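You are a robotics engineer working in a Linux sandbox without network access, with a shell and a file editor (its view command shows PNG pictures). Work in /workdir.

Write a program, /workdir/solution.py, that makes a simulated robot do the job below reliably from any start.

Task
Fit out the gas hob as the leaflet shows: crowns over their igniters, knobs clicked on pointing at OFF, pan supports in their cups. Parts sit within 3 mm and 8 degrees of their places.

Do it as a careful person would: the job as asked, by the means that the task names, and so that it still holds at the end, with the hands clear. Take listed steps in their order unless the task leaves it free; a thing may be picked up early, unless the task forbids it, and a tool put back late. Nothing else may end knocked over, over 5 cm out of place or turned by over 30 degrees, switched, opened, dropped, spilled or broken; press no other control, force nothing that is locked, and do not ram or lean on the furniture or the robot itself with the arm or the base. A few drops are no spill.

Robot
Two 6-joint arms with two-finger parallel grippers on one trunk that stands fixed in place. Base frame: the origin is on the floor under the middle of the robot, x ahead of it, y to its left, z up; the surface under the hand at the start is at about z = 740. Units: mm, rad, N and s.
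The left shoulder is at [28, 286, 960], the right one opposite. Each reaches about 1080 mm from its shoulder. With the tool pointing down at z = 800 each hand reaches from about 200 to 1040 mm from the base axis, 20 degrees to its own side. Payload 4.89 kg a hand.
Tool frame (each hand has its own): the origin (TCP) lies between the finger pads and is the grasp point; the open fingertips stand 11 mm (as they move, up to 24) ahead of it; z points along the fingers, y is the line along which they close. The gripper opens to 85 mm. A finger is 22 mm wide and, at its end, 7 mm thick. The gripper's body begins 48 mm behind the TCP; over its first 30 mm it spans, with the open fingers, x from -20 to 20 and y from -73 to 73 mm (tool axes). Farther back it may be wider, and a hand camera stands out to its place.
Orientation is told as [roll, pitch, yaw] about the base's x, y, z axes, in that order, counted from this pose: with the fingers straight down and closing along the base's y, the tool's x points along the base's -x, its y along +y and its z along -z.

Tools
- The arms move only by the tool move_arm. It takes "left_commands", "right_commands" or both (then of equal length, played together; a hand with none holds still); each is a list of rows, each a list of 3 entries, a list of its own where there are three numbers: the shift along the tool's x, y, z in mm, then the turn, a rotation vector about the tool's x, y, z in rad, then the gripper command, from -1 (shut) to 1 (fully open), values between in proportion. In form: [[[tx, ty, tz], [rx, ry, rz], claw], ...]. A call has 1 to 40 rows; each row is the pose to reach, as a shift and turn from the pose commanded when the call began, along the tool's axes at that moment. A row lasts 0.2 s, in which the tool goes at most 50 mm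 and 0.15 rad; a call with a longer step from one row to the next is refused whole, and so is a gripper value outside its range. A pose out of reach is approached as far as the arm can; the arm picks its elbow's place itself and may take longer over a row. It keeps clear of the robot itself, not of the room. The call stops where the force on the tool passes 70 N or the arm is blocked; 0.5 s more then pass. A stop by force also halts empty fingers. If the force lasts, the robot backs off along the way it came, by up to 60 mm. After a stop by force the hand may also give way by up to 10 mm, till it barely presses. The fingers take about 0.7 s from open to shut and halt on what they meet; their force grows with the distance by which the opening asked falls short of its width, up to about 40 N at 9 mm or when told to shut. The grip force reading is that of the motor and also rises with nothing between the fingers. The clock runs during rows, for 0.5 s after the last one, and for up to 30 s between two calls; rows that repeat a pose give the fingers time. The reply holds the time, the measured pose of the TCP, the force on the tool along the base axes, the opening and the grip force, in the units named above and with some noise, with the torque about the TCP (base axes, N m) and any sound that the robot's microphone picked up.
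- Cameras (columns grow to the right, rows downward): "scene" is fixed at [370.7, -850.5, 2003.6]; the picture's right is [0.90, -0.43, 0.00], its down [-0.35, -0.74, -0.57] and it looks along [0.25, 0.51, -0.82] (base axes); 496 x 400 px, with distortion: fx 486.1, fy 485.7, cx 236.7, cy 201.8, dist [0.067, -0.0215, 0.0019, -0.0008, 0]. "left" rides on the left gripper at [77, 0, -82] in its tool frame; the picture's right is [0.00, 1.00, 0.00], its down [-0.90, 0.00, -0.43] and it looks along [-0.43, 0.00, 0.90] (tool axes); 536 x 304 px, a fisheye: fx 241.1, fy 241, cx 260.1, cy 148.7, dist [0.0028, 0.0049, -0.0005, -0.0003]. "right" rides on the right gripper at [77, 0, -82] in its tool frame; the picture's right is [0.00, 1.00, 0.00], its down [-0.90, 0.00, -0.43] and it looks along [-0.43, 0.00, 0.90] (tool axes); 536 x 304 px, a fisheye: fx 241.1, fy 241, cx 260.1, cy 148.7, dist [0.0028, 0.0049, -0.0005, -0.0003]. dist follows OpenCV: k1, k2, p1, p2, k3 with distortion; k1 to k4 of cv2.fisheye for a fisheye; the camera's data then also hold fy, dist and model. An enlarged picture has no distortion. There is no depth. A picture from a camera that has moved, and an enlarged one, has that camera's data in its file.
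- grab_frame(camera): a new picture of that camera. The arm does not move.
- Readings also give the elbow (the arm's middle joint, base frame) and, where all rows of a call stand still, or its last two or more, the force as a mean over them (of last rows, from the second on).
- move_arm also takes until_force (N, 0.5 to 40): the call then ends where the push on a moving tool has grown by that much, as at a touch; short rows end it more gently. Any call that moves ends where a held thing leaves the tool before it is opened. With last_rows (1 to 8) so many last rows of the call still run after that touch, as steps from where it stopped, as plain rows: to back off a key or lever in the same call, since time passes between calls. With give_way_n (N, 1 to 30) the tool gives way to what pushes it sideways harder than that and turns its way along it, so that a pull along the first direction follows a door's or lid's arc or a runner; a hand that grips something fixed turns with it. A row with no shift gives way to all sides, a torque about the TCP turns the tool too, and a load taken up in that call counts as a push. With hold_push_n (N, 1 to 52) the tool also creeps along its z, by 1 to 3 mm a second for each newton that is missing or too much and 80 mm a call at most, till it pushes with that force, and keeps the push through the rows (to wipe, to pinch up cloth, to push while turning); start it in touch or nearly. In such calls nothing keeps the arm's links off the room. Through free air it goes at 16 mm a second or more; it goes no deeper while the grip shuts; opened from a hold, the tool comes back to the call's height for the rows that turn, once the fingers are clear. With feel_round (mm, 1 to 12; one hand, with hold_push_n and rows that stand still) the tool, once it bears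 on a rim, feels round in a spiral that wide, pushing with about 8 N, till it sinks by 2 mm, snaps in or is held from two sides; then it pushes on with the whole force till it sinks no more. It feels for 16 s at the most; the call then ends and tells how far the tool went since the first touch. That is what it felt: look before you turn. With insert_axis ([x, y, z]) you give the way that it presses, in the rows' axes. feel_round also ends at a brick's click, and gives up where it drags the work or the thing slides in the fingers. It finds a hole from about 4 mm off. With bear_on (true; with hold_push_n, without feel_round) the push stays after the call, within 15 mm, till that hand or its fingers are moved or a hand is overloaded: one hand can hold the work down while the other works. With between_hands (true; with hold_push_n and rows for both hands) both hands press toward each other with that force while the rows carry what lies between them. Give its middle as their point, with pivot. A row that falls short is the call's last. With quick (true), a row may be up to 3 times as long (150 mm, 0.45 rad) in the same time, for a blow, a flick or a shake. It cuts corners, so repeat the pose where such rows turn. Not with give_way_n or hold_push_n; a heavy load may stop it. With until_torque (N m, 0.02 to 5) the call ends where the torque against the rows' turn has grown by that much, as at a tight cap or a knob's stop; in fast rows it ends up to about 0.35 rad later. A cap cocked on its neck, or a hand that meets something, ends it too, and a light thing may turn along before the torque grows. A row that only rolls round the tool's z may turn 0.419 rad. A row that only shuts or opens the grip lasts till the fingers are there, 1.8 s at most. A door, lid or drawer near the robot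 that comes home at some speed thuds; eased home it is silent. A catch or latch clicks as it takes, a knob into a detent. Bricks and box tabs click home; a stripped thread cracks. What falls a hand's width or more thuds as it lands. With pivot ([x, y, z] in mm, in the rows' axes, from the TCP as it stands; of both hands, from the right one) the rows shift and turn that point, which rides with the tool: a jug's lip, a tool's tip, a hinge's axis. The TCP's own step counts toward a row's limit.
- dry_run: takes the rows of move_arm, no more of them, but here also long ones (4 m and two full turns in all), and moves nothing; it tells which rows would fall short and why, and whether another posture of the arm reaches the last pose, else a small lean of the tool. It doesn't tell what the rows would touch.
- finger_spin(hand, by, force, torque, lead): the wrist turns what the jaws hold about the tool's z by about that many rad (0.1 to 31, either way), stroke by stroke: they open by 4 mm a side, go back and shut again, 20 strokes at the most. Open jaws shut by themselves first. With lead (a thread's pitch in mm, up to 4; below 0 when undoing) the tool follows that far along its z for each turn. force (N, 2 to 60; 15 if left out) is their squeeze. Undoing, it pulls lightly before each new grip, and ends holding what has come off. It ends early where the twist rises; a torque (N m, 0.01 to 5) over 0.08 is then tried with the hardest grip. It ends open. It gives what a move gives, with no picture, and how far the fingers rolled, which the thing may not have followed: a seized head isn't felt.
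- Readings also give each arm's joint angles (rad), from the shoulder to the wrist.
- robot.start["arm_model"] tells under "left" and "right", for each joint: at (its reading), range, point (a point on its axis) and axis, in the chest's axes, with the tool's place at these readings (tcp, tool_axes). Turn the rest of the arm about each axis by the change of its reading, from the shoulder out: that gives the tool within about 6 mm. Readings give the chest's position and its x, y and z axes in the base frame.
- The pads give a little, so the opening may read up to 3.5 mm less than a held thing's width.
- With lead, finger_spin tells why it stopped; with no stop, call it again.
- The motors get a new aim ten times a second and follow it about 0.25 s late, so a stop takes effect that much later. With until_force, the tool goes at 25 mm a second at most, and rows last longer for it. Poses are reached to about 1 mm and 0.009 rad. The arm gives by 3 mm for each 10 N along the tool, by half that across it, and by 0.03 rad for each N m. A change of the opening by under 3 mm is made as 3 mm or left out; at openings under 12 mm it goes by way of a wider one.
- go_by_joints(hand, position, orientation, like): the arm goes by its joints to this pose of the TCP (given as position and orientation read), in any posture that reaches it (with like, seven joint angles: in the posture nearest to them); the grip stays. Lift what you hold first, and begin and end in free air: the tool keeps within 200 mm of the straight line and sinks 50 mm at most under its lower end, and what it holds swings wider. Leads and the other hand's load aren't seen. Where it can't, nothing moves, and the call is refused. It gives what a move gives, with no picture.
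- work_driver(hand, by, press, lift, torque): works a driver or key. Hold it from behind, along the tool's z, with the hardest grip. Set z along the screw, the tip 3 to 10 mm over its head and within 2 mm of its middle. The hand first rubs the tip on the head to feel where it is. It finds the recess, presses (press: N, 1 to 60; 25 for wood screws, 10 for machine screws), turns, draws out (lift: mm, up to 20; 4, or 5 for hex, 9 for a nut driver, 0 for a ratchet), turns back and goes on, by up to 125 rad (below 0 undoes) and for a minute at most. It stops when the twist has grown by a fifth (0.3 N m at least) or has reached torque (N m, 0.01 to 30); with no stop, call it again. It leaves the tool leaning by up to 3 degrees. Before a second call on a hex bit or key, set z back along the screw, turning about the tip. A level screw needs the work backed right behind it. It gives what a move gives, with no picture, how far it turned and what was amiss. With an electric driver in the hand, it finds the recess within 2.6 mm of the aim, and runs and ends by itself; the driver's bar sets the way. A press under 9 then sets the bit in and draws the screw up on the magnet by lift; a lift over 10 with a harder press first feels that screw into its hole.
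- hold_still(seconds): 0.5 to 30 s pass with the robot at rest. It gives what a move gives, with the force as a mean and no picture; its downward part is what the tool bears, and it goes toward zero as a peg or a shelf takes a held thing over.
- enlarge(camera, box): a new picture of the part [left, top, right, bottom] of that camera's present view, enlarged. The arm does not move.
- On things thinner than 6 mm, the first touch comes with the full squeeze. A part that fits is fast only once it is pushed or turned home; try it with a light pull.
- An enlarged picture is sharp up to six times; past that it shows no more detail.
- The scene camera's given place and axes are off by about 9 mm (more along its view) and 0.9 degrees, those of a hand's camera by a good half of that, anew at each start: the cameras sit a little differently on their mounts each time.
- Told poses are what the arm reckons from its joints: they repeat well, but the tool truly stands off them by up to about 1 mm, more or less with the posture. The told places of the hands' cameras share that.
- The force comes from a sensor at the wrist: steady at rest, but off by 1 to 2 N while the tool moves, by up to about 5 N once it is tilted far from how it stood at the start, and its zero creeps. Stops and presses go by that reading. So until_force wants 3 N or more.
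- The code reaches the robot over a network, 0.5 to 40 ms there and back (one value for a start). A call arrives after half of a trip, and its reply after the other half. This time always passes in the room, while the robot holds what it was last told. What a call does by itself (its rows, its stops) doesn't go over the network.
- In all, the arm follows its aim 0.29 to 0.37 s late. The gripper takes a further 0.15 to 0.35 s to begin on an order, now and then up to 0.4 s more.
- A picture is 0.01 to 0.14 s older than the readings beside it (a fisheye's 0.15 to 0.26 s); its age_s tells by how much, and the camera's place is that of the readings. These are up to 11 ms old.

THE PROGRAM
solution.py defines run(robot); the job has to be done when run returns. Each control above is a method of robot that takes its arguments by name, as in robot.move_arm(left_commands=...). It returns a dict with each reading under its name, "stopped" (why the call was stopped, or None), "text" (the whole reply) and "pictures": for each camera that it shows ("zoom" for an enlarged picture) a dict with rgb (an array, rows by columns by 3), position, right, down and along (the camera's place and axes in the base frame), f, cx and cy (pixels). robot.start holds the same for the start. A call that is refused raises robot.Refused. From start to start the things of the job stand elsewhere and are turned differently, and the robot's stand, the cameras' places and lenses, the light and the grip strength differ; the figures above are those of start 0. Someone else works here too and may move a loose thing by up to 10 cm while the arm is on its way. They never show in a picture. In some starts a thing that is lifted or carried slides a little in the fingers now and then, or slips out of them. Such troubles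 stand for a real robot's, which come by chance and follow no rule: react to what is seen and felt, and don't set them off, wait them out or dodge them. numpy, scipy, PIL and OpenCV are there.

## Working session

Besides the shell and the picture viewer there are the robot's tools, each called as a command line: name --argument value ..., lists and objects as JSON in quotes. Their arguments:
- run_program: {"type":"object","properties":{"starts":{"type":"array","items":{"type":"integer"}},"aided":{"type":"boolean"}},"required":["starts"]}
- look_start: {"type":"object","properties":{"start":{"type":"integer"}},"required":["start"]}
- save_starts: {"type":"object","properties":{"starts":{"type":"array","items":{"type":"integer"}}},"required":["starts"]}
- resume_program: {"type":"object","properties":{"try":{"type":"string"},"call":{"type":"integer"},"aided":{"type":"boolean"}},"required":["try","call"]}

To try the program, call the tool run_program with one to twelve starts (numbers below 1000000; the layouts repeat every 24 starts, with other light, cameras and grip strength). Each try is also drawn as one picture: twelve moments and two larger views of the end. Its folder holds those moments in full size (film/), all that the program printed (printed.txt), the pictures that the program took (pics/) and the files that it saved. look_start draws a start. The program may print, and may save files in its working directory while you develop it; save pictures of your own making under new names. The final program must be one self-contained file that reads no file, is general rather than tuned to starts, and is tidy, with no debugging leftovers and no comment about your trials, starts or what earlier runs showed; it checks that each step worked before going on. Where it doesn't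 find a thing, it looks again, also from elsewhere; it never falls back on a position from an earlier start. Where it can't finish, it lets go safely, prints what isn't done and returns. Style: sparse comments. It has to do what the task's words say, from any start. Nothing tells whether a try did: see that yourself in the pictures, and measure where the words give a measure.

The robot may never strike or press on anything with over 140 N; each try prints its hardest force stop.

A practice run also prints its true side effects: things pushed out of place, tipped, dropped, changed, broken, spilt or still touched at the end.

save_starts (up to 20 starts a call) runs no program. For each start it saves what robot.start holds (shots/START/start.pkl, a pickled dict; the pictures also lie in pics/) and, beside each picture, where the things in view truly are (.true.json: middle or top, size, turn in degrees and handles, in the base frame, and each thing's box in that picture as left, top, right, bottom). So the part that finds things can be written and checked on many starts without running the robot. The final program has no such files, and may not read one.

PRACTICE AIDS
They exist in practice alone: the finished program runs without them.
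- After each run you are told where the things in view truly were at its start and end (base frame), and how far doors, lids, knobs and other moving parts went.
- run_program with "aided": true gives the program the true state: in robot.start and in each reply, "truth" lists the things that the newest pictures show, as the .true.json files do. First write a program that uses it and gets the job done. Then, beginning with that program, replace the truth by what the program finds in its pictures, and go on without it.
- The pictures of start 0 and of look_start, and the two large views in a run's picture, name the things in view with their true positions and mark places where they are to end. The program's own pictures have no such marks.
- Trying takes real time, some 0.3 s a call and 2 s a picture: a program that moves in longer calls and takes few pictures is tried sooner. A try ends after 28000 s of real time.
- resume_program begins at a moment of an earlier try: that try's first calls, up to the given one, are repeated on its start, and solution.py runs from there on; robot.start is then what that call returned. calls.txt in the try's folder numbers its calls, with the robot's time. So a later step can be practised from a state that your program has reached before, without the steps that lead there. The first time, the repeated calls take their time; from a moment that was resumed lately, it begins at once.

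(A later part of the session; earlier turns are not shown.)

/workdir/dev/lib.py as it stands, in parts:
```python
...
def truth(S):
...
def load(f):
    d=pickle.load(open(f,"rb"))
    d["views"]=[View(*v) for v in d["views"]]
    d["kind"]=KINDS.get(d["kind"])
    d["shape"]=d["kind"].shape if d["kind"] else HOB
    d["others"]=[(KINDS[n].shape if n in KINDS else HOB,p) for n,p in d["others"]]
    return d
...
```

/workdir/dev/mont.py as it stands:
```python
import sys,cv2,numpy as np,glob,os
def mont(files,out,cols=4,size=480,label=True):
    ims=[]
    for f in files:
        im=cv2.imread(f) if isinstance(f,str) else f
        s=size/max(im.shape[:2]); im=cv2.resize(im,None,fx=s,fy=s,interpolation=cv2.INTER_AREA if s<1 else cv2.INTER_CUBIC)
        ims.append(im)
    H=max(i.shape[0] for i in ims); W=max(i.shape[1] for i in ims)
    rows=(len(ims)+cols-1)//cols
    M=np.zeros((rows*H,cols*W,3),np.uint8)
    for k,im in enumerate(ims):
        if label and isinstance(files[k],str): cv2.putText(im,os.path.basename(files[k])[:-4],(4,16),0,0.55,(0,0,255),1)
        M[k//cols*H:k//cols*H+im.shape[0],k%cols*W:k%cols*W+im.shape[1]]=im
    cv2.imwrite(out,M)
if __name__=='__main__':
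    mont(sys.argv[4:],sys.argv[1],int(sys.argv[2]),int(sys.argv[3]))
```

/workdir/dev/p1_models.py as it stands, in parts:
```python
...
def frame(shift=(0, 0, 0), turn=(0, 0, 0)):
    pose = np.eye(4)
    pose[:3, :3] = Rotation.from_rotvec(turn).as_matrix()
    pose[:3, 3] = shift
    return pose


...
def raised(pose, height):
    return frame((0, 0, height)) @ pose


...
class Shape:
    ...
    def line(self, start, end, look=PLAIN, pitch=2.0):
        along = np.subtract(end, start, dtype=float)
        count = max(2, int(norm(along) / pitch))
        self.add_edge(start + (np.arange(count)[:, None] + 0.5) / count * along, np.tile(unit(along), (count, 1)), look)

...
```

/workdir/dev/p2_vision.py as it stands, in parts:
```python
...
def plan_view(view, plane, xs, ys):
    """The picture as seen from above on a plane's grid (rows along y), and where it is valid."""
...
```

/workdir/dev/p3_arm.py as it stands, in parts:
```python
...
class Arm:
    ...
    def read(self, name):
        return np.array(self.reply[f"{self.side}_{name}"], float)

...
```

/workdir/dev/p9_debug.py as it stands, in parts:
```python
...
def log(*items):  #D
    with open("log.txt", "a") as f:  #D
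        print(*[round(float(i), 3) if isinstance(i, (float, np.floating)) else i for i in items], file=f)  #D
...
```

```bash
cd /workdir; cat dev/p3_arm.py dev/p4_plan.py
```

```text
# ---------------------------------------------------------------- arms

class Trouble(Exception):
    """A step did not work out."""


class Missing(Trouble):
    """A part is nowhere to be seen."""


class Arm:
    UPPER, FORE, SIDE, WRIST, TOOL = 425.0, 392.0, 134.0, 100.0, 242.0

    def __init__(self, robot, side):
        self.robot, self.side, self.reply = robot, side, robot.start
        self.mirror = np.diag([1.0, -1.0 if side == "left" else 1.0, 1.0, 1.0])
        self.base = np.add(robot.start["arm_model"][side]["point"][0], robot.start["chest position"])
        self.aim, self.claw = self.tool, 1.0
        self.lens, self.fisheye = np.zeros(7), robot.grab_frame(camera=side)["pictures"][side]
        self.hob, self.holding = None, 0.0

    def read(self, name):
        return np.array(self.reply[f"{self.side}_{name}"], float)

    @property
    def tool(self):
        turn = Rotation.from_euler("xyz", self.read("orientation")).as_rotvec()
        return frame(self.read("position"), turn) @ DOWN

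    @property
    def opening(self):
        return float(self.read("width"))

    def holds(self):
        return self.opening > max(0.5 * self.holding, self.holding - 10)

    def heard(self):
        return self.reply["text"].partition("heard:")[2].split("\n")[0]

    def posture(self, pose):
        """Heading, lean, swing and roll of the wrist, and the TCP's distance and height (left arm mirrored)."""
        local = self.mirror @ frame(-self.base) @ pose @ self.mirror
        x, z, at = local[:3, 0], local[:3, 2], local[:3, 3]
        wrist = at - self.TOOL * z
        heading = np.arctan2(wrist[1], wrist[0]) - np.arcsin(min(1, self.SIDE / np.hypot(*wrist[:2])))
        out, across = spin(heading)[:3, 0], spin(heading)[:3, 1]
        lean, swing = np.arctan2(z @ out, -z[2]), np.arcsin(z @ across)
        back = -np.cos(lean) * out - (0, 0, np.sin(lean))
        return np.array([heading, lean, swing, np.arctan2(x @ np.cross(z, back), x @ back), at @ out, at[2]])

    def pose_of(self, posture):
        heading, lean, swing, roll, out, height = posture
        local = frame(turn=(0, -lean, 0)) @ frame(turn=(swing, 0, 0)) @ DOWN @ spin(roll)
        local[:3, 3] = out, self.SIDE + self.TOOL * np.sin(swing), height
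        return frame(self.base) @ self.mirror @ spin(heading) @ local @ self.mirror

    def spare(self, pose):
        """The reach left over at a pose, negative where the arm can't take it."""
        _, lean, swing, roll, out, height = self.posture(pose)
        length = self.TOOL * np.cos(swing)
        stretch = np.hypot(out - length * np.sin(lean) - self.WRIST * np.cos(lean),
                           height + length * np.cos(lean) - self.WRIST * np.sin(lean))
        if abs(roll) > 3.0 or stretch < 200:
            return -1.0
        return self.UPPER + self.FORE - 3 - stretch

    def wrist_points(self, pose):
        """The lowest points of the wrist's housings and of the forearm's end."""
        heading, lean, swing, _, out, height = self.posture(pose)
        centre = np.array([out, 0, height]) - self.TOOL * np.cos(swing) * np.array([np.sin(lean), 0, -np.cos(lean)])
        joint = centre - self.WRIST * np.array([np.cos(lean), 0, np.sin(lean)])
        middles = [centre + (0, self.SIDE, 0)] + [joint + (0, y, 0) for y in (self.SIDE + 20, 70, -20)] + [joint - (90, 0, 0)]
        around = [(0, 0, -45)] + [(40 * np.cos(a), 40 * np.sin(a), -25) for a in np.arange(6) * np.pi / 3]
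        points = (np.array(middles)[:, None] + np.array(around)).reshape(-1, 3)
        return apply(frame(self.base) @ self.mirror @ spin(heading), points)

    def swing_to(self, start, end, step=45.0):
        """Poses along a smooth way round the shoulder that keeps the wrist within its range."""
        a, b = self.posture(start), self.posture(end)
        change = np.abs(b - a)
        length = change[0] * max(a[4], b[4]) + np.hypot(change[4], change[5]) + self.TOOL * change[2]
        count = int(max(length / step, change[:4].sum() * 45 / (0.135 * step)) * 1.25) + 2
        shares = np.interp(np.arange(1, count + 1) / count, (0, 0.2, 0.8, 1), (0, 0.125, 0.875, 1))
        return [self.pose_of(a + share * (b - a)) for share in shares[:-1]] + [end]

    @staticmethod
    def line_to(start, end, step=40.0):
        distance, angle = gap(start, end)
        count = int(max(distance / step, angle / 0.12)) + 1
        return [blend(start, end, k / count) for k in range(1, count + 1)]

    def move(self, poses, opening=None, free=True, **options):
        """Runs through the poses; gives the reason if it was stopped. Free moves also track the arm's lasting offset."""
        if opening is not None:
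            self.claw = float(np.clip(opening / 42.5 - 1, -1, 1))
        poses = list(poses)
        while poses:
            steps = [inv(self.aim) @ pose for pose in poses[:40]]
            count = next((k for k, step in enumerate(steps) if norm(turn_of(step)) > 2.8), len(steps))
            rows = [[step[:3, 3].tolist(), turn_of(step).tolist(), self.claw] for step in steps[:count]]
            try:
                self.reply = self.robot.move_arm(**{f"{self.side}_commands": rows}, **options)
            except self.robot.Refused as refusal:
                raise Trouble(f"a move was refused ({refusal})") from refusal
            self.aim, poses = poses[count - 1], poses[count:]
            distance, angle = gap(self.aim, self.tool)
            if self.reply["stopped"]:
                self.aim = self.tool
                return self.reply["stopped"]
            if free and (distance > 10 or angle > 0.05):
                self.aim = self.tool
                return FELL_SHORT
            if free:
                self.aim = blend(self.aim, self.tool, 0.8 if distance > 1.5 or angle > 0.01 else 0.2)
        return None

    def set_opening(self, opening):
        self.move([self.aim] * 2, opening, free=False)

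    def picture(self):
        return View(self.robot.grab_frame(camera=self.side)["pictures"][self.side], self.lens, self.opening)

    def enlarge(self, box):
        reply = self.robot.enlarge(camera=self.side, box=[int(round(edge)) for edge in box])
        return View(reply["pictures"]["zoom"], self.lens, self.opening)

    def close_up(self, points, margin):
        """An enlarged picture that holds the points with a margin in mm, as far as the camera sees them."""
        local = apply(inv(self.tool @ CAMERA @ frame(self.lens[:3], self.lens[3:6])), np.atleast_2d(points))
        pixels = project(self.fisheye, local)
        size = np.array(self.fisheye["rgb"].shape[1::-1])
        half = np.clip(np.ptp(pixels, axis=0).max() / 2 + margin * self.fisheye["f"] / norm(local, axis=1).min(), 30, 135)
        middle = np.clip((pixels.min(0) + pixels.max(0)) / 2, half, size - half)
        return self.enlarge(np.r_[middle - half, middle + half])

    def viewpoint(self, target, distance, roll, lean):
        """The pose, leaning as asked or further out, that puts the target in the clear part of the picture."""
        sight = CAMERA[:3, 3] + distance * np.array([-0.26, 0, 0.966])
        x, y, z = apply(self.mirror @ frame(-self.base), target)
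        for lean in np.arange(lean, 1.0, 0.05):
            ahead, aside, up = apply(self.mirror @ frame(-self.base) @ self.pose_of([0, lean, 0, roll, 0, 0]), sight)
            reach = np.sqrt(max(x * x + y * y - aside ** 2, 0))
            pose = self.pose_of([np.arctan2(y, x) - np.arctan2(aside, reach), lean, 0, roll, reach - ahead, z - up])
            if self.spare(pose) > 8 and reach - ahead - self.TOOL * np.sin(lean) > 180:
                return pose
        return None

    def trim(self, pose):
        """Takes out what the joints' friction has left of the way to a pose."""
        for _ in range(4):
            distance, angle = gap(self.tool, pose)
            if distance < 0.4 and angle < 0.006:
                break
            self.aim = self.tool
            self.move(self.line_to(self.aim, pose), free=False)
        self.aim = self.tool

    def lower(self, pose, force, step):
        """Goes straight to a pose in short steps; tells whether it met something."""
        return self.move(self.line_to(self.aim, pose, step), free=False, until_force=force) is not None


# ---------------------------------------------------------------- planning

class Thing:
    def __init__(self, kind, pose):
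        self.kind, self.pose, self.slot = kind, pose, None


class Slot:
    """A place on the hob. Its part engages from entry mm above it; fingertips find ground at that height of the part."""

    def __init__(self, name, kind, place, entry, ground, after=()):
        self.name, self.kind, self.pose = name, kind, frame(place)
        self.entry, self.ground, self.after = entry, ground, after


def leaflet_order():
    knobs = dict(zip(("left", "middle", "right"), SPINDLES))
    crowns = [Slot(f"{size} crown", CROWNS[size], (x, y, 1), 15, 7) for size, (x, y, _) in BURNERS.items()]
    caps = [Slot(f"{size} cap", CAPS[size], (x, y, 13), 8, -5, [crown]) for crown, (size, (x, y, _)) in zip(crowns, BURNERS.items())]
    bezels = [Slot(f"{side} bezel", BEZEL, (x, y, 0), 12, 0) for side, (x, y) in knobs.items()]
    knobs = [Slot(f"{side} knob", KNOB, (x, y, 12), 13, -4, [bezel]) for bezel, (side, (x, y)) in zip(bezels, knobs.items())]
    supports = [Slot(LONG.name, LONG, (*SUPPORTS["long"][:2], 0), 6, 0, caps[1:]),
                Slot(SQUARE.name, SQUARE, (*SUPPORTS["square"][:2], 0), 6, 27, caps[:1])]
    return crowns + caps + bezels + knobs + supports


class Grasp:
    """The tool's pose in a part's frame, with the pads' lowest corner at the floor height over the spot."""

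    def __init__(self, spot, floor, yaw, tilt, width, cost=0.0, fits=True):
        inset = np.clip(11 - 10 * abs(tilt), 4, 11)
        self.pose = (frame((*spot, floor + inset * abs(np.sin(tilt))), (0, 0, yaw)) @ frame(turn=(0, tilt, 0)) @ DOWN
                     @ frame((np.sign(tilt) * (11 - inset), 0, -fingertip(width))))
        self.floor, self.width, self.fits = floor, width, fits
        self.opening = min(85, round(width + 11))
        self.cost = cost + 3 * tilt ** 2 + (3 * -tilt if tilt < 0 else tilt)


@lru_cache(maxsize=None)
def grasps_of(kind):
    """Ways to hold a part; those that don't fit serve only to bring it nearer."""
    tilts = (0, 0.15, 0.3, 0.42, 0.54, 0.64, 0.74, 0.84, -0.15, -0.3)
    around, width = np.arange(-18, 18) * np.pi / 18, 2 * kind.radius
    if kind.family == "crown":
        return [Grasp((0, 0), 9.5, yaw, tilt, width - 0.5, abs(yaw), abs(yaw) < 0.7)
                for yaw in around if abs(np.sin(yaw)) < 0.75 for tilt in tilts]
    if kind.family in ("cap", "bezel"):
        return [Grasp((0, 0), 5 if kind.family == "cap" else 1.2, yaw, tilt, width) for yaw in around for tilt in tilts]
    if kind is KNOB:
        return ([Grasp((0, 0), 13, yaw, tilt, 12, 0, tilt == 0) for yaw in (0, np.pi) for tilt in tilts]
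                + [Grasp((0, 0), 1.5, yaw, tilt, width, 1, False) for yaw in around for tilt in tilts])
    bars = [(37.5, k * np.pi / 2, 6, 33) for k in range(4)]
    if kind is LONG:
        bars = [(19, k * np.pi / 2, (6, 7.6)[k % 2], (32, 27)[k % 2]) for k in range(4)]
    return [Grasp((out * np.cos(way), out * np.sin(way)), floor, way + turn, tilt, width)
            for out, way, width, floor in bars for turn in (0, np.pi) for tilt in tilts[:3]]


def ways_round(kind):
    count = kind.turns or 36
    return [spin(2 * np.pi * k / count) for k in range(count)]


class World:
    """What is known to stand on the table, and the ways between it."""

    def __init__(self, hob):
        self.hob, self.things, self.fixtures = hob, [], []

    def shapes(self, skip=None):
        return [(HOB, self.hob)] + [(thing.kind.shape, thing.pose) for thing in self.things if thing is not skip]

    def on_hob(self, place, margin=0):
        return np.abs(apply(inv(self.hob), place)[:2]).max() < 235 + margin

    def clearance(self, points, skip=None, most=20.0, with_hob=True):
        low, high = points.min(0), points.max(0)
        for shape, pose in self.shapes(skip) + self.fixtures + [(HOB_BODY, self.hob)] * with_hob:
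            a, b = shape.bounds
            middle, half = apply(pose, (a + b) / 2), np.abs(pose[:3, :3]) @ (b - a) / 2 + most
            if (middle - half < high).all() and (middle + half > low).all():
                near = points[(np.abs(points - middle) < half).all(1)]
                if len(near):
                    most = min(most, shape.distance(apply(inv(pose), near)))
        return most

    @staticmethod
    def hand_points(arm, pose, opening):
        return np.vstack([apply(pose, gripper_shape(opening).skin), apply(pose, CAMERA_BODY.skin), arm.wrist_points(pose)])

    def hand_cost(self, arm, pose, opening, thing):
        """What speaks against having the hand round a thing at this pose; infinite where it can't be done."""
        spare = min(arm.spare(pose), arm.spare(raised(pose, HOVER)))
        if spare < 4:
            return np.inf
        on_hob = self.on_hob(apply(pose, (0, 0, 20)))
        points = self.hand_points(arm, pose, opening)
        ground = self.hob[2, 3] + (0 if on_hob else TABLE)
        room = self.clearance(points, thing, 12, not on_hob)
        behind = (points - pose[:3, 3]) @ pose[:3, 2] < -20
        _, lean, swing, roll, out, _ = arm.posture(pose)
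        if room < 1.5 or points[behind, 2].min() < ground + 8 or abs(swing) > 0.7 or out - arm.TOOL * np.sin(lean) < 180:
            return np.inf
        return 12 / room + 12 / spare + 0.1 * abs(roll) + 0.3 * abs(swing) + 3 * max(0, abs(roll) - 2.8)

    def best_way(self, arms, thing, goals, for_fitting):
        """The cheapest arm, grasp and goal pose with which a thing can be both taken and put down."""
        best, known = (np.inf,), {}
        for grasp in sorted(grasps_of(thing.kind), key=lambda g: g.cost):
            if for_fitting and not grasp.fits:
                continue
            for arm in arms:
                if grasp.cost + 2 > best[0]:
                    return best
                cost = grasp.cost + self.hand_cost(arm, thing.pose @ grasp.pose, grasp.opening, thing)
                for goal, extra in goals if cost + 1 < best[0] else ():
                    key = arm.side, *np.round(goal @ grasp.pose + 1e-4, 2).ravel()
                    if key not in known:
                        known[key] = self.hand_cost(arm, goal @ grasp.pose, grasp.opening, thing)
                    turn = abs(arm.posture(goal @ grasp.pose)[3] - arm.posture(thing.pose @ grasp.pose)[3])
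                    if cost + known[key] + extra + 0.05 * turn < best[0]:
                        best = cost + known[key] + extra + 0.05 * turn, arm, grasp, goal
        return best

    def spare_places(self, thing):
        """Free poses on the bare plate or beside the hob, where a thing can be put down for a new grip."""
        spots = [(-75, y, 0) for y in (-110, -160, -60)] if thing.kind in ROUND_KINDS else []
        spots += [(x, side * y, TABLE) for x in (-130, -30, 70) for y in (350, 450) for side in (-1, 1)]
        places = []
        for spot in spots:
            for yaw in np.arange(-6, 6) * np.pi / 6:
                pose = self.hob @ frame(spot, (0, 0, yaw))
                if self.clearance(apply(pose, thing.kind.shape.skin), thing, 16, spot[2] < 0) > 15:
                    places.append((pose, 0.1 * abs(yaw) + 4 * (spot[2] < 0)))
        return places

    def route(self, arm, end, opening, thing=None, grip=None):
        """The lowest way to a pose that keeps the hand and its load clear."""
        def room(pose):
            points = self.hand_points(arm, pose, round(opening))
            if thing:
                points = np.vstack([points, apply(pose @ grip, thing.kind.shape.skin)])
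            return self.clearance(points, thing, 25) if arm.spare(pose) > -3 and arm.spare(pose) != -1 else -1

        start, best = arm.aim, (-np.inf, None)
        wanted = min(room(start), room(end)) - 1
        for rise, back in ((0, 0), (25, 0), (50, 0), (25, 70), (80, 0), (50, 140), (120, 70), (180, 140), (260, 200)):
            level = max(start[2, 3], end[2, 3]) + rise - arm.base[2]
            stops = [start]
            for pose in (start, end):
                posture = arm.posture(pose)
                posture[4:] = posture[4] - back * (posture[4] > 600), level
                while arm.spare(arm.pose_of(posture)) < 2 and posture[4] > 500:
                    posture[4] -= 10
                stops.append(arm.pose_of(posture))
            stops.append(end)
            path = [pose for a, b in zip(stops, stops[1:]) if max(gap(a, b)) > 1e-3 for pose in arm.swing_to(a, b)]
            least = min(map(room, path), default=np.inf)
            if least > best[0]:
                best = least, path
            if least >= wanted:
                break
        if best[0] < min(3, wanted):
            raise Trouble("there is no clear way")
        return best[1] + [end]
```

```bash
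cd /workdir; cat dev/p5_job.py; cat dev/p9_debug.py
```

```text
# ---------------------------------------------------------------- the job

class Job:
    SIDE_VIEWS = ((-140, 450, 0, -0.25), (80, 450, 0, -0.25), (220, 370, 0, -0.1), (320, 450, -2.9, 0.25))
    MORE_VIEWS = ((-200, 350, 1.2, 0), (-30, 330, -1.2, 0), (-30, 560, 1.2, 0), (180, 540, -2.9, 0.1), (130, 330, -2.9, 0.2),
                  (370, 350, -2.9, 0.4), (-120, 110, 0, -0.25), (110, 110, 0, -0.25))

    def __init__(self, robot):
        self.arms = [Arm(robot, side) for side in ("right", "left")]
        self.slots = leaflet_order()
        self.world = self.active = self.held = self.grip = None
        self.last_seen = {}

    # ------------------------------------------------------------ moving

    def go(self, arm, pose, opening=None):
        path = self.world.route(arm, pose, max(arm.opening, opening or 0), self.held, self.grip)
        stop = arm.move(path, opening)
        if stop:
            raise Trouble(f"the arm was stopped on its way ({stop})")

    def park(self, arm):
        self.go(arm, arm.pose_of([-0.65, 0, 0, 0, 400, 90]), 85)

    def travel(self, arm, pose, opening=None):
        if self.active is not arm:
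            self.active = next(other for other in self.arms if other is not arm)
            self.park(self.active)
            self.active = arm
        self.go(arm, pose, opening)

    def look_at(self, target, distance, roll, lean, arms=None):
        """Brings the best placed arm's camera over a target and gives that arm, if any can do it."""
        options = []
        for arm in arms or self.arms:
            pose = arm.viewpoint(target, distance, roll, lean)
            if pose is not None and self.world.clearance(self.world.hand_points(arm, pose, 85)) > 15:
                heading, leaning = arm.posture(pose)[:2]
                options.append((leaning + 0.1 * abs(heading) + 0.1 * (arm is not self.active), arm, pose))
        if not options:
            return None
        _, arm, pose = min(options, key=lambda option: option[0])
        self.travel(arm, pose, 85)
        return arm

    # ------------------------------------------------------------ finding

    def find_hob(self):
        for heading in (None, 0.5, 0.1, -0.3):
            sightings = []
            for arm in self.arms:
                if heading is not None:
                    arm.move(arm.swing_to(arm.aim, arm.pose_of([heading * 0.7, -0.2, 0, 0, 480, 150])))
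                view = arm.picture()
                sightings += [spot_hob(view, PLATE_LEVEL + rise) for rise in ((0,) if heading is None else (0, -40, 40))]
            pose, marks = max(sightings, key=lambda sighting: sighting[1])
            if marks >= 6:
                self.world = World(pose)
                return
        raise Trouble("the hob was not found")

    def learn_camera(self, arm):
        for aside in (0, 25, -25):
            views = []
            for x, y, distance, roll, lean in ((-130, 0, 330, 0, -0.25), (-150, 0, 210, 0, 0.35), (-140, 0, 230, -1.4, 0),
                                               (-150, 0, 210, -2.9, 0.5), (-150, 0, 210, -2.9, -0.1), (-140, 0, 230, 1.4, 0.1),
                                               (80, -30 * arm.mirror[1, 1], 330, 0, -0.1)):
                if self.look_at(apply(self.world.hob, (x, y + aside, 0)), distance, roll, lean, [arm]):
                    views += [arm.enlarge((110, 10, 280, 180)), arm.enlarge((240, 10, 410, 180))]
            keep("cal", views, hob=self.world.hob)  #D
            hob, shares = calibrate(views, self.world.hob) if views else (None, [])
            log(arm.side, "lens", arm.lens * [1, 1, 1, 1e3, 1e3, 1e3, 1e3], hob[:3, 3], yaw_of(hob), np.array(shares))  #D
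            if sum(share > 0.7 for share in shares) >= 8:
                self.world.hob = arm.hob = hob
                return
            arm.lens[:] = 0
        raise Trouble(f"the {arm.side} camera could not be matched to the hob")

    def name_spots(self, arm, view, least):
        """Takes a close look at each round thing in a picture that isn't known yet."""
        world = self.world
        for on_hob in (False, True)[:1 + bool(self.last_seen)]:
            level = arm.hob[2, 3] + (0 if on_hob else TABLE)
            for x, y, _, score in round_spots(view, level + 10):
                guess = frame((x, y, level))
                steep = np.hypot(*(view.pose[:2, 3] - (x, y))) < 0.85 * (view.pose[2, 3] - level)
                known = any(thing.kind in ROUND_KINDS and norm(thing.pose[:2, 3] - (x, y)) < thing.kind.radius + 10
                            for thing in world.things)
                if score > least and steep and not known and world.on_hob(guess[:3, 3], 0 if on_hob else 10) == on_hob:
                    close = arm.close_up((x, y, level + 10), 60)
                    share, kind, pose = identify(close, guess, 10)
                    keep("spot", close, kind, pose, guess=guess)  #D
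                    log("spot", round(x), round(y), score, kind.name, share, pose[:3, 3], round(np.degrees(yaw_of(pose))))  #D
                    if share > kind.usual * 0.75:
                        world.things.append(Thing(kind, pose))

    def name_support(self, views, kind):
        world = self.world
        known = [(thing.kind.shape, thing.pose) for thing in world.things if thing.kind not in ROUND_KINDS]
        for level in world.hob[2, 3] + np.array([TABLE, 0])[:1 + (kind in self.last_seen)]:
            score, pose = find_support(views, kind, level, known)
            if score > 0.4:
                pose = settle(views, kind.shape, pose, (5, 5, 2, 0.02, 0.02, 0.04), (6, 3, 2, 1, 1))
                share = agreement(views, kind.shape, pose)
                log(kind.name, score, share, describe(pose))  #D
                if share > 0.62:
                    world.things.append(Thing(kind, pose))
                    return

    def look_over(self, target, roll, lean, least=0.42):
        arm = self.look_at(target, 350, roll, lean)
        if not arm:
            return []
        view = arm.picture()
        keep("survey", view)  #D
        self.name_spots(arm, view, least)
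        return [view]

    def survey(self):
        world, views, far = self.world, [], []
        for side in (1, -1):
            for x, y, roll, lean in self.SIDE_VIEWS:
                views += self.look_over(apply(world.hob, (x, side * y, TABLE)), roll, lean)
            far += views[-1:]
        for shape, seen, middle, extent in ((LEAFLET, far, (335, 0), (56, 168, 0.24)), (CARTON, far[:1], (385, 470), (64, 96, 0.32))):
            pose, score = find_near(seen, shape, world.hob @ frame((*middle, TABLE)), extent)
            log("fixture", (inv(world.hob) @ pose)[:2, 3], yaw_of(pose), score)  #D
            world.fixtures.append((shape, pose))
        for kind in (LONG, SQUARE):
            self.name_support(views, kind)

    def loose(self, kind):
        return [thing for thing in self.world.things if thing.kind is kind and not thing.slot]

    def search(self, kind):
        """Looks from more and more places, the nearest to where it was last seen first, for a part of this kind."""
        hob, views = self.world.hob, []
        places = [(apply(hob, (x, side * y, TABLE)), roll, lean)
                  for side in (1, -1) for x, y, roll, lean in self.SIDE_VIEWS + self.MORE_VIEWS]
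        if kind in self.last_seen:
            near = np.r_[self.last_seen[kind][:2], hob[2, 3] + TABLE]
            places.sort(key=lambda place: norm(place[0] - near))
            places[:0] = [(near, 0, -0.25), (near, -2.9, 0.2)]
        self.last_seen.setdefault(kind, hob[:3, 3])
        for count, place in enumerate(places):
            views += self.look_over(*place, 0.42 if count < 2 else 0.36)
            if kind not in ROUND_KINDS and len(views) > 1:
                self.name_support(views[-4:], kind)
            if self.loose(kind):
                return
        raise Missing(f"no {kind.name} was found")

    def lose(self, thing, place):
        self.world.things.remove(thing)
        self.last_seen[thing.kind] = place

    def look_close(self, arm, kind, pose):
        if kind in ROUND_KINDS:
            return [arm.close_up(apply(pose, (0, 0, 10)), kind.radius + 22)]
        return [arm.picture(), arm.close_up(arm.tool[:3, 3], 70)]

    def sight(self, arm, thing, free):
        """Measures a thing where it is thought to be; with free, also its height and tilt."""
        kind, others = thing.kind, self.world.shapes(thing)
        views = self.look_close(arm, kind, thing.pose)
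        spread = (4, 4, 2 if free else 0.7, 0.05 * free, 0.05 * free, 0.04 * bool(kind.turns))
        poses = [settle(views, kind.shape, thing.pose, spread, (reach, 2, 1, 0.5, 0.5), others) for reach in (2.5, 8)]
        share, pose = max(((agreement(views, kind.shape, pose, others), pose) for pose in poses), key=lambda fit: fit[0])
        keep("sight", views, kind, pose, others=others)  #D
        log("sight", kind.name, describe(inv(thing.pose) @ pose), share)  #D
        if share < 0.6 * kind.usual:
            self.lose(thing, thing.pose[:3, 3])
            raise Trouble(f"the {kind.name} is not where it should be")
        thing.pose = pose

    # ------------------------------------------------------------ handling

    def pick(self, arm, thing, grasp):
        self.travel(arm, raised(thing.pose @ grasp.pose, HOVER), grasp.opening)
        self.sight(arm, thing, tilt_of(thing.pose) > 0.03)
        target = thing.pose @ grasp.pose
        arm.move(arm.line_to(arm.aim, raised(target, HOVER)))
        if arm.lower(raised(target, 3), 6, 5):
            self.lose(thing, thing.pose[:3, 3])
            raise Trouble(f"a finger met something beside the {thing.kind.name}")
        if grasp.floor < 3:
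            above = grasp.floor + (fingertip(grasp.width) - fingertip(grasp.opening)) * -target[2, 2]
            met = arm.lower(raised(target, -above - 3), 3, 0.8)
            log("touch", met, (arm.tool - target)[:3, 3], "expected", -above)  #D
            target = raised(target, arm.tool[2, 3] - target[2, 3] + above)
        arm.move(arm.line_to(arm.aim, target, 3), free=False)
        arm.set_opening(0)
        log("shut", arm.opening, grasp.width, arm.read("grasp_force"), arm.read("ft_force"), (arm.tool - target)[:3, 3])  #D
        if not -4.5 < arm.opening - grasp.width < 2.5:
            self.lose(thing, thing.pose[:3, 3])
            raise Trouble(f"the {thing.kind.name} is not between the fingers")
        self.held, self.grip, arm.holding = thing, inv(arm.tool) @ thing.pose, arm.opening
        self.rise(arm)

    def rise(self, arm):
        top = raised(arm.aim, HOVER)
        while arm.spare(top) < 0 and gap(top, arm.aim)[0] < 90:
            top = top @ frame((0, 0, -5))
        stop = arm.move(arm.line_to(arm.aim, top, 10))
        if stop == FELL_SHORT:
            stop = arm.move(arm.line_to(arm.aim, top, 10))
        if stop:
            raise Trouble(f"lifting was stopped ({stop})")

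    def let_go(self, arm):
        self.held = None
        arm.set_opening(min(85, arm.opening + 12))
        self.rise(arm)

    def line_up(self, arm, goal):
        """Brings the held part over a goal on the hob and gives the tool's pose that will put it there."""
        thing, world = self.held, self.world
        for _ in range(4):
            self.travel(arm, raised(arm.hob @ goal @ inv(self.grip), HOVER))
            views = self.look_close(arm, thing.kind, arm.tool @ self.grip)
            grip, share = find_held(views, thing.kind, self.grip)
            keep("held", views, thing.kind, views[0].tool @ grip)  #D
            log("held", describe(inv(self.grip) @ grip), share, arm.opening)  #D
            if not arm.holds():
                raise Trouble(f"the {thing.kind.name} has left the fingers")
            slid, self.grip = gap(grip, self.grip)[0], grip
            if share > 0.7 * thing.kind.usual and slid < 6:
                others = [(thing.kind.shape, views[0].tool @ grip)] + world.shapes(thing)[1:]
                hob = settle(views, HOB, arm.hob, (0.8, 0.8, 0.3, 0, 0, 0), (2, 1, 0.5), others)
                log("target", describe(inv(arm.hob) @ hob), agreement(views, HOB, hob, others))  #D
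                return hob @ goal @ inv(grip)
        raise Trouble(f"the {thing.kind.name} sits askew in the fingers")

    def fingers_below(self, arm, height):
        """How far the fingertips reach below a height of the held part."""
        corners = [(x, 0, fingertip(arm.opening)) for x in (-11, 11)]
        return max(0, height - apply(inv(self.grip), corners)[:, 2].min())

    def insert(self, arm, slot, goal):
        for attempt in range(4):
            target = self.line_up(arm, goal)
            blocked = self.fingers_below(arm, slot.ground)
            if blocked > 4.5 or self.world.hand_cost(arm, raised(target, blocked), round(arm.opening + 12), self.held) == np.inf:
                raise Trouble(f"the {slot.kind.name} needs a new grip")
            arm.move(arm.line_to(arm.aim, raised(target, HOVER)))
            if not arm.lower(raised(target, slot.entry + 3), 5, 5):
                arm.trim(raised(target, slot.entry + 3))
                log("trim", (arm.tool - target)[:3, 3], arm.read("ft_force"))  #D
                if self.click_on(arm, target) if slot.kind is KNOB else self.ease_in(arm, target, blocked):
                    return
            if not arm.holds():
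                raise Trouble(f"the {slot.kind.name} has left the fingers")
            self.rise(arm)
        raise Trouble(f"the {slot.kind.name} does not go into its place")

    @staticmethod
    def ease_in(arm, target, blocked):
        for force in (4, 7):
            arm.lower(raised(target, -4), force, 1.2)
            log("down", (arm.tool - target)[:3, 3], arm.read("ft_force"), blocked)  #D
            if arm.tool[2, 3] - target[2, 3] < 1.5 + (blocked + 1.5) * (blocked > 0):
                return arm.holds()
        return False

    @staticmethod
    def click_on(arm, target):
        """Feels a knob onto its spindle and pushes it home; where no snap is heard, a light pull has to prove it."""
        arm.lower(raised(target, -4), 4, 1.2)
        log("down", (arm.tool - target)[:3, 3], arm.read("ft_force"))  #D
        for _ in range(2):
            arm.move([arm.aim] * 2, free=False, hold_push_n=52, feel_round=4)
            snapped = "snap" in arm.heard()
            log("push", (arm.tool - target)[:3, 3], arm.read("ft_force"), arm.heard(), arm.reply["stopped"][-80:] if arm.reply["stopped"] else None)  #D
            if arm.read("ft_force")[2] > 8:
                arm.move([arm.aim] * 6, free=False, hold_push_n=2)
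            arm.aim = home = arm.tool
            if home[2, 3] - target[2, 3] > 3 or not arm.holds():
                return False
            if snapped:
                return True
            arm.move(arm.line_to(home, raised(home, 3.5), 2), free=False)
            if arm.tool[2, 3] - home[2, 3] < 0.6:
                arm.move([home], free=False)
                return True
        return False

    def set_down(self, arm, goal):
        thing = self.held
        target = self.line_up(arm, goal)
        arm.lower(raised(target, 10), 5, 5)
        arm.lower(raised(target, -4), 4, 1.2)
        log("set down", (arm.tool - target)[:3, 3])  #D
        thing.pose = arm.hob @ goal
        self.let_go(arm)

    def is_seated(self, hob, slot, pose):
        errors = [inv(hob @ slot.pose @ turn) @ pose for turn in ways_round(slot.kind)]
        error = min(errors, key=lambda e: abs(yaw_of(e)))
        turn = abs(yaw_of(error)) * bool(slot.kind.turns)
        log("seated?", describe(error))  #D
        return norm(error[:2, 3]) < 2.4 and abs(error[2, 3]) < 2.4 and max(tilt_of(error), turn) < min(0.09, 3 / slot.kind.radius + 0.005)

    def fit_once(self, slot):
        """Takes one step towards filling a slot: fits a part, or brings one to where it can be gripped for that."""
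        world = self.world
        if not self.loose(slot.kind):
            self.search(slot.kind)
        goals = [(world.hob @ slot.pose @ turn, 0) for turn in ways_round(slot.kind)]
        things = sorted(self.loose(slot.kind), key=lambda thing: (not world.on_hob(thing.pose[:3, 3]), thing.pose[0, 3]))
        for thing, direct in ((thing, direct) for thing in things for direct in (True, False)):
            _, *way = world.best_way(self.arms, thing, goals if direct else world.spare_places(thing), direct)
            if way:
                break
        else:
            for thing in things:
                self.lose(thing, thing.pose[:3, 3])
            raise Trouble(f"the {slot.kind.name} can't be gripped where it lies")
        arm, grasp, goal = way
        log("==", slot.name, arm.side, direct, thing.pose[:2, 3], arm.posture(thing.pose @ grasp.pose)[1:4], arm.posture(goal @ grasp.pose)[1:4], "t", arm.reply["time"])  #D
        self.pick(arm, thing, grasp)
        goal = inv(world.hob) @ goal
        if not direct:
            self.set_down(arm, goal)
            return
        self.insert(arm, slot, goal)
        thing.slot, thing.pose = slot, arm.hob @ goal
        self.let_go(arm)
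        self.check(arm, thing)

    def check(self, arm, thing):
        """Looks whether a fitted part sits right; if not, it counts as loose again."""
        slot, fitted, thing.slot = thing.slot, thing.pose, None
        self.sight(arm, thing, True)
        if not self.is_seated(arm.hob, slot, thing.pose):
            raise Trouble(f"the {slot.kind.name} does not sit right")
        thing.slot, thing.pose = slot, fitted

    def inspect(self, slots):
        """Looks again at the fitted parts that are still in sight."""
        for slot in slots:
            thing = self.filled(slot)
            covered = slot.kind.family in ("crown", "bezel") and any(slot in other.after for other in self.slots if self.filled(other))
            if thing and not covered:
                with suppress(Trouble):
                    arm = self.look_at(apply(thing.pose, (0, 0, 15)), 190 + 0.6 * slot.kind.radius, 0, 0)
                    log("inspect", slot.name, arm and arm.side)  #D
                    if arm:
                        self.check(arm, thing)

    def recover(self):
        """Ends with empty hands in free air, putting down whatever is still held."""
        arm, thing = self.active, self.held
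        for _ in range(3):
            try:
                if self.held and arm.holds():
                    places = self.world.spare_places(thing) + [(thing.pose, 3)] * bool(tilt_of(thing.pose) < 0.03)
                    costs = [extra + self.world.hand_cost(arm, pose @ inv(self.grip), round(arm.opening + 12), thing) for pose, extra in places]
                    if min(costs, default=np.inf) < np.inf:
                        self.set_down(arm, inv(self.world.hob) @ places[np.argmin(costs)][0])
                        return
                break
            except Trouble as trouble:
                log("TROUBLE in recovery", trouble)  #D
        if self.held:
            if arm.holds():
                arm.lower(raised(arm.aim, -250), 4, 3)
            self.lose(thing, arm.tool[:3, 3])
        with suppress(Trouble):
            self.let_go(arm)

    def filled(self, slot):
        return next((thing for thing in self.world.things if thing.slot is slot), None)

    def fill(self, slot):
        for _ in range(10):
            if self.filled(slot) or not all(map(self.filled, slot.after)):
                return
            try:
                self.fit_once(slot)
            except Trouble as trouble:
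                log("TROUBLE", trouble, "t", self.active.reply["time"], self.active.tool[:3, 3], self.active.opening, self.active.heard())  #D
                self.recover()
                if isinstance(trouble, Missing):
                    return

    def work(self):
        self.find_hob()
        for arm in self.arms:
            self.learn_camera(arm)
        self.survey()
        parts, supports = self.slots[:-2], self.slots[-2:]
        for stage, watched in ((parts, supports[0].after + supports[1].after), (supports, self.slots)):
            for _ in range(2):
                for slot in stage:
                    self.fill(slot)
                done = [slot for slot in stage if self.filled(slot)]
                self.inspect(watched)
                if all(map(self.filled, done)):
                    break

    def run(self):
        try:
            self.work()
        except Exception as trouble:
            import traceback; log("CRASH", traceback.format_exc())  #D
            print(f"Stopped: {trouble}.")
            if self.active:
                self.recover()
        for arm in self.arms if self.world else ():
            with suppress(Trouble):
                self.park(arm)
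        undone = [slot.name for slot in self.slots if not (self.world and self.filled(slot))]
        print(f"Not fitted: {', '.join(undone)}." if undone else "The hob is fitted out.")


def run(robot):
    Job(robot).run()


import pickle, time as _time  #D
_count = [0]  #D
np.set_printoptions(suppress=True, precision=2, linewidth=200)  #D
def log(*items):  #D
    with open("log.txt", "a") as f:  #D
        print(*[round(float(i), 3) if isinstance(i, (float, np.floating)) else i for i in items], file=f)  #D
def describe(p):  #D
    return "[%.2f %.2f %.2f | %.1f %.1f %.1f]" % (*p[:3, 3], *np.degrees(turn_of(p)))  #D
def _name(shape):  #D
    return next((k.name for k in ROUND_KINDS + [LONG, SQUARE] if k.shape is shape), "hob")  #D
def keep(tag, views, kind=None, pose=None, others=(), **more):  #D
    views = views if isinstance(views, list) else [views]  #D
    _count[0] += 1  #D
    log("   #%03d" % _count[0], tag)  #D
    pickle.dump(dict(tag=tag, views=[(v.picture, v.lens.copy(), v.opening) for v in views], kind=kind and kind.name, pose=pose,  #D
                     others=[(_name(s), p) for s, p in others], **more), open("k%03d_%s.pkl" % (_count[0], tag), "wb"))  #D
```

```bash
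cd /workdir; cat dev/lib.py dev/show.py dev/summ.py dev/x2.py; ls runs | tail -30; python3 -c "
import json
d=json.load(open('start0/pics/000_scene.true.json')) if __import__('os').path.exists('start0/pics/000_scene.true.json') else None
print(d)
"; ls shots/0 shots/0/pics
```

```text
import sys, pickle, json, glob, time, os
src = "".join(open(f"/workdir/dev/{n}").read() for n in sorted(os.listdir("/workdir/dev")) if n[0]=="p" and n[1].isdigit())
exec(compile(src, "solution", "exec"))
sys.path.insert(0,"/workdir/dev")
from mont import mont
def bgr(p): return cv2.cvtColor(np.asarray(p["rgb"] if isinstance(p,dict) else p.picture["rgb"],np.uint8),cv2.COLOR_RGB2BGR)
def truth(S):
    out=[]
    for f in glob.glob(f"/workdir/shots/{S}/pics/*.true.json"):
        d=json.load(open(f))
        if isinstance(d,dict):
            d=[v for v in d.values() if isinstance(v,list)][0]
        for t in d:
            if not any(t["centre"]==o["centre"] for o in out): out.append(t)
    return out
np.set_printoptions(suppress=True,precision=3,linewidth=160)
KINDS={k.name:k for k in ROUND_KINDS+[LONG,SQUARE]}
def load(f):
    d=pickle.load(open(f,"rb"))
    d["views"]=[View(*v) for v in d["views"]]
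    d["kind"]=KINDS.get(d["kind"])
    d["shape"]=d["kind"].shape if d["kind"] else HOB
    d["others"]=[(KINDS[n].shape if n in KINDS else HOB,p) for n,p in d["others"]]
    return d
def overlay(view,shape=None,pose=None,others=(),size=536,text=None):
    im=bgr(view); s=size/max(im.shape[:2]); im=cv2.resize(im,None,fx=s,fy=s,interpolation=cv2.INTER_CUBIC)
    if pose is not None:
        pts,_,px,n,sg=view.edges(shape,pose,others)
        if len(pts):
            near=max(1.0,0.35*view.pixels_per_mm(pose,pts)); o,st=view.nearest_edges(px,n,sg,1.5*near)
            for q,g in zip(px,(np.abs(o)<near)&(st>0.18)):
                cv2.circle(im,tuple(np.rint(((q+.5)*s-.5)*8).astype(int)),10,(0,200,0) if g else (255,0,255),-1,cv2.LINE_AA,3)
    if text: cv2.putText(im,text,(4,16),0,0.55,(0,0,255),1)
    return im
exec(open("/workdir/dev/lib.py").read())
run,cols,size=sys.argv[1],int(sys.argv[2]),int(sys.argv[3])
ims=[]
for n in sys.argv[4:]:
    f=glob.glob(f"/workdir/runs/{run}*/k{int(n):03d}_*.pkl")[0]
    d=load(f)
    for v in d["views"]: ims.append(overlay(v,d["shape"],d["pose"],d["others"],size,os.path.basename(f)[:-4]))
mont(ims,"/workdir/v/a.png",cols,size)
import sys,glob,re
for d in sorted(glob.glob(f"/workdir/runs/{sys.argv[1]}*")):
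    L=[l.rstrip() for l in open(d+"/log.txt")]
    print("###",d.split("/")[-1], "picks",sum(l.startswith("==") for l in L), "relays",sum(l.startswith("==") and " False " in l for l in L))
    cur=""; last=""
    for l in L:
        if l.startswith("   #"): last=l.strip().split()[0]; continue
        if l.startswith("=="): cur=" ".join(l.split()[1:4]); trims=0
        if l.startswith("inspect"): cur=l
        flag=None
        n=[float(x) for x in re.findall(r"-?\d+\.?\d*(?:e-?\d+)?",l)]
        if l.startswith(("TROUBLE","CRASH")): flag=1
        if l.startswith("held") and (max(map(abs,n[:3]))>3 or max(map(abs,n[3:6]))>3.5 or n[6]<(0.55 if "crown" in cur else 0.7)): flag=1
        if l.startswith("sight") and (max(map(abs,n[:3]))>3 or n[6]<(0.5 if "crown" in cur else 0.66)): flag=1
        if l.startswith("seated?") and (max(map(abs,n[:3]))>1.9 or max(map(abs,n[3:5]))>3): flag=1
        if l.startswith("down") and "knob" not in cur and n[2]>1.8 and prev.startswith("down"): flag=1
        if l.startswith("push") and ("snap" not in l or abs(n[2])>1.8): flag=1
        if l.startswith("target") and max(map(abs,n[:3]))>1.2: flag=1
        if l.startswith("touch") and abs(n[2]-n[3])>2.2: flag=1
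        if " lens " in l and sorted(n[11:])[2]<0.75: flag=1
        prev=l
        if flag: print("  ",last,cur,"|",l.replace("the arm was stopped on its way (stopped in row","(row").replace("; the commanded pose is now the measured one","")[:125])

def run(robot):
    L = Arm(robot, "left")
    L.claw = -1
    L.lens[:] = [-1.15, 0.98, -2.04, 1.09e-3, 5.22e-3, -2.34e-3, -1.46e-3]
    hob0 = frame((717.07, 64.19, 782.2), (0, 0, -0.001))
    top = L.tool
    grip = inv(top) @ raised(hob0 @ frame((49.4, 108.1, 0)), 9)
    for h in (0, 29, 70, 29, 0):
        L.move(L.line_to(L.aim, raised(top, h), 10), free=False)
        robot.hold_still(seconds=1)
        r = robot.grab_frame(camera="left"); L.reply = dict(L.reply, **{k: v for k, v in r.items() if k.startswith("left_")})
        views = [L.picture(), L.close_up(L.tool[:3, 3], 70)]
        g, sh = find_held(views, LONG, grip)
        others = [(LONG.shape, views[0].tool @ g)]
        hob = settle(views, HOB_MARKS, hob0, (3, 3, 0.3, 0, 0, 0), (2, 1, 0.5), others)
        hobz = settle(views, HOB_MARKS, hob0, (3, 3, 3, 0.01, 0.01, 0.01), (2, 1, 0.5), others)
        t = [t for t in r["truth"] if "long" in t["name"]]
        log(h, "tool", views[0].tool[:3, 3], "part", describe(views[0].tool @ g), round(sh, 2), "hob", describe(hob), describe(hobz), round(agreement(views, HOB_MARKS, hob, others), 2), t and t[0]["centre"])
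        keep("held", views, None, hob, others=others)
007_start6
008_start0
009_start0
010_start0
011_start0
011_start1
011_start2
011_start3
012_start3
013_start3
014_start0
014_start12
014_start3
014_start4
014_start5
014_start6
015_start10
015_start11
015_start13
015_start14
015_start15
015_start16
015_start17
015_start18
015_start19
015_start7
015_start8
015_start9
016_start7
017_start7
None
shots/0:
pics
start.pkl

shots/0/pics:
000_left.json
000_left.png
000_left.true.json
000_right.json
000_right.png
000_right.true.json
000_scene.json
000_scene.png
000_scene.true.json
```

View /workdir/start0/pics/000_scene.png

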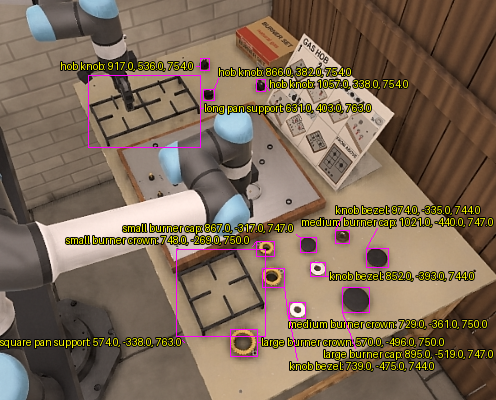

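```bash
cd /workdir; cat > dev/hobbody.py <<'E'
exec(open("/workdir/dev/lib.py").read())
run=sys.argv[1]
fs=sorted(glob.glob(f"/workdir/runs/{run}/k*_survey.pkl"))
L=[l for l in open(f"/workdir/runs/{run}/log.txt") if " lens " in l]
print(L)
import re
n=[float(x) for x in re.findall(r"-?\d+\.?\d*(?:e-?\d+)?",L[-1])]
hob=frame(n[7:10],(0,0,n[10]))
ims=[]
for f in fs[:8]:
    v=load(f)["views"][0]
    xs=np.arange(-330,330,1.0); ys=np.arange(-330,330,1.0)
    im,valid=plan_view(v,raised(hob,-1),xs,ys)
    im=np.clip(im**2-4,0,255).astype(np.uint8)[...,::-1].copy()*valid[...,None]
    for x in (-260,-235,235,260): cv2.line(im,(x+330,0),(x+330,660),(0,255,0),1)
    for y in (-235,235): cv2.line(im,(0,y+330),(660,y+330),(0,255,0),1)
    ims.append(im)
mont([ims[i] for i in (0,2,3,4,6,7)],"/workdir/v/a.png",3,660)
E
python3 dev/hobbody.py 015_start15; python3 -c "
exec(open('/workdir/dev/lib.py').read())
for t in truth(15):
    print(t)
"
```

```text
['right lens [ 2.87  1.28 -5.59 -4.32 -3.72  2.93  0.83] [714.7  -34.45 784.32] -0.0 [1.   1.   0.99 0.93 0.99 0.94 0.89 0.95 0.99 0.98 0.93 0.96 0.99 1.  ]\n', 'left lens [-2.37 -2.57 -3.88  1.71  4.87  4.96 -1.67] [715.9  -35.95 782.78] 0.002 [0.99 1.   0.86 0.86 0.94 0.89 0.88 0.94 0.93 0.88 0.8  0.87 0.97 0.93]\n']
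{'name': 'small burner crown', 'centre': [753.0, -335.0, 750.0], 'size': [41.0, 55.0, 20.0], 'yaw': 163.0, 'tilt': 0, 'foot_top_z': [740.0, 760.0], 'box': [257, 238, 273, 257]}
{'name': 'small burner cap', 'centre': [955.0, -305.0, 747.0], 'size': [46.0, 46.0, 14.0], 'yaw': 50.0, 'tilt': 0, 'foot_top_z': [740.0, 754.0], 'box': [315, 203, 332, 218]}
{'name': 'medium burner crown', 'centre': [797.0, -462.0, 750.0], 'size': [52.0, 67.0, 20.0], 'yaw': -5.0, 'tilt': 0, 'foot_top_z': [740.0, 760.0], 'box': [293, 265, 316, 291]}
{'name': 'medium burner cap', 'centre': [928.0, -392.0, 747.0], 'size': [58.0, 58.0, 14.0], 'yaw': -90.0, 'tilt': 0, 'foot_top_z': [740.0, 754.0], 'box': [322, 228, 345, 248]}
{'name': 'large burner crown', 'centre': [743.0, -586.0, 750.0], 'size': [64.0, 79.0, 20.0], 'yaw': -123.0, 'tilt': 0, 'foot_top_z': [740.0, 760.0], 'box': [297, 314, 333, 344]}
{'name': 'large burner cap', 'centre': [853.0, -606.0, 747.0], 'size': [70.0, 70.0, 14.0], 'yaw': -107.0, 'tilt': 0, 'foot_top_z': [740.0, 754.0], 'box': [344, 302, 375, 330]}
{'name': 'knob bezel', 'centre': [1107.0, -288.0, 744.0], 'size': [41.0, 41.0, 8.0], 'yaw': 153.0, 'tilt': 0, 'foot_top_z': [740.0, 748.0], 'box': [357, 182, 373, 195]}
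{'name': 'knob bezel', 'centre': [842.0, -308.0, 744.0], 'size': [41.0, 41.0, 8.0], 'yaw': -129.0, 'tilt': 0, 'foot_top_z': [740.0, 748.0], 'box': [280, 221, 296, 236]}
{'name': 'knob bezel', 'centre': [1040.0, -549.0, 744.0], 'size': [41.0, 41.0, 8.0], 'yaw': -129.0, 'tilt': 0, 'foot_top_z': [740.0, 748.0], 'box': [398, 259, 416, 275]}
{'name': 'long pan support', 'centre': [656.0, 374.0, 763.0], 'size': [181.0, 342.0, 47.0], 'yaw': -91.0, 'tilt': 0, 'foot_top_z': [740.0, 787.0], 'box': [66, 62, 181, 135]}
{'name': 'square pan support', 'centre': [561.0, -441.0, 763.0], 'size': [181.0, 181.0, 47.0], 'yaw': -87.0, 'tilt': 0, 'foot_top_z': [740.0, 787.0], 'box': [162, 262, 269, 365]}
{'name': 'hob knob', 'centre': [973.0, 279.0, 754.0], 'size': [35.0, 35.0, 28.0], 'yaw': -107.0, 'tilt': 0, 'foot_top_z': [740.0, 768.0]}
{'name': 'hob knob', 'centre': [916.0, 404.0, 754.0], 'size': [35.0, 35.0, 28.0], 'yaw': -123.0, 'tilt': 0, 'foot_top_z': [740.0, 768.0], 'box': [192, 66, 203, 77]}
{'name': 'hob knob', 'centre': [879.0, 488.0, 754.0], 'size': [35.0, 35.0, 28.0], 'yaw': -53.0, 'tilt': 0, 'foot_top_z': [740.0, 768.0], 'box': [172, 54, 183, 66]}
```

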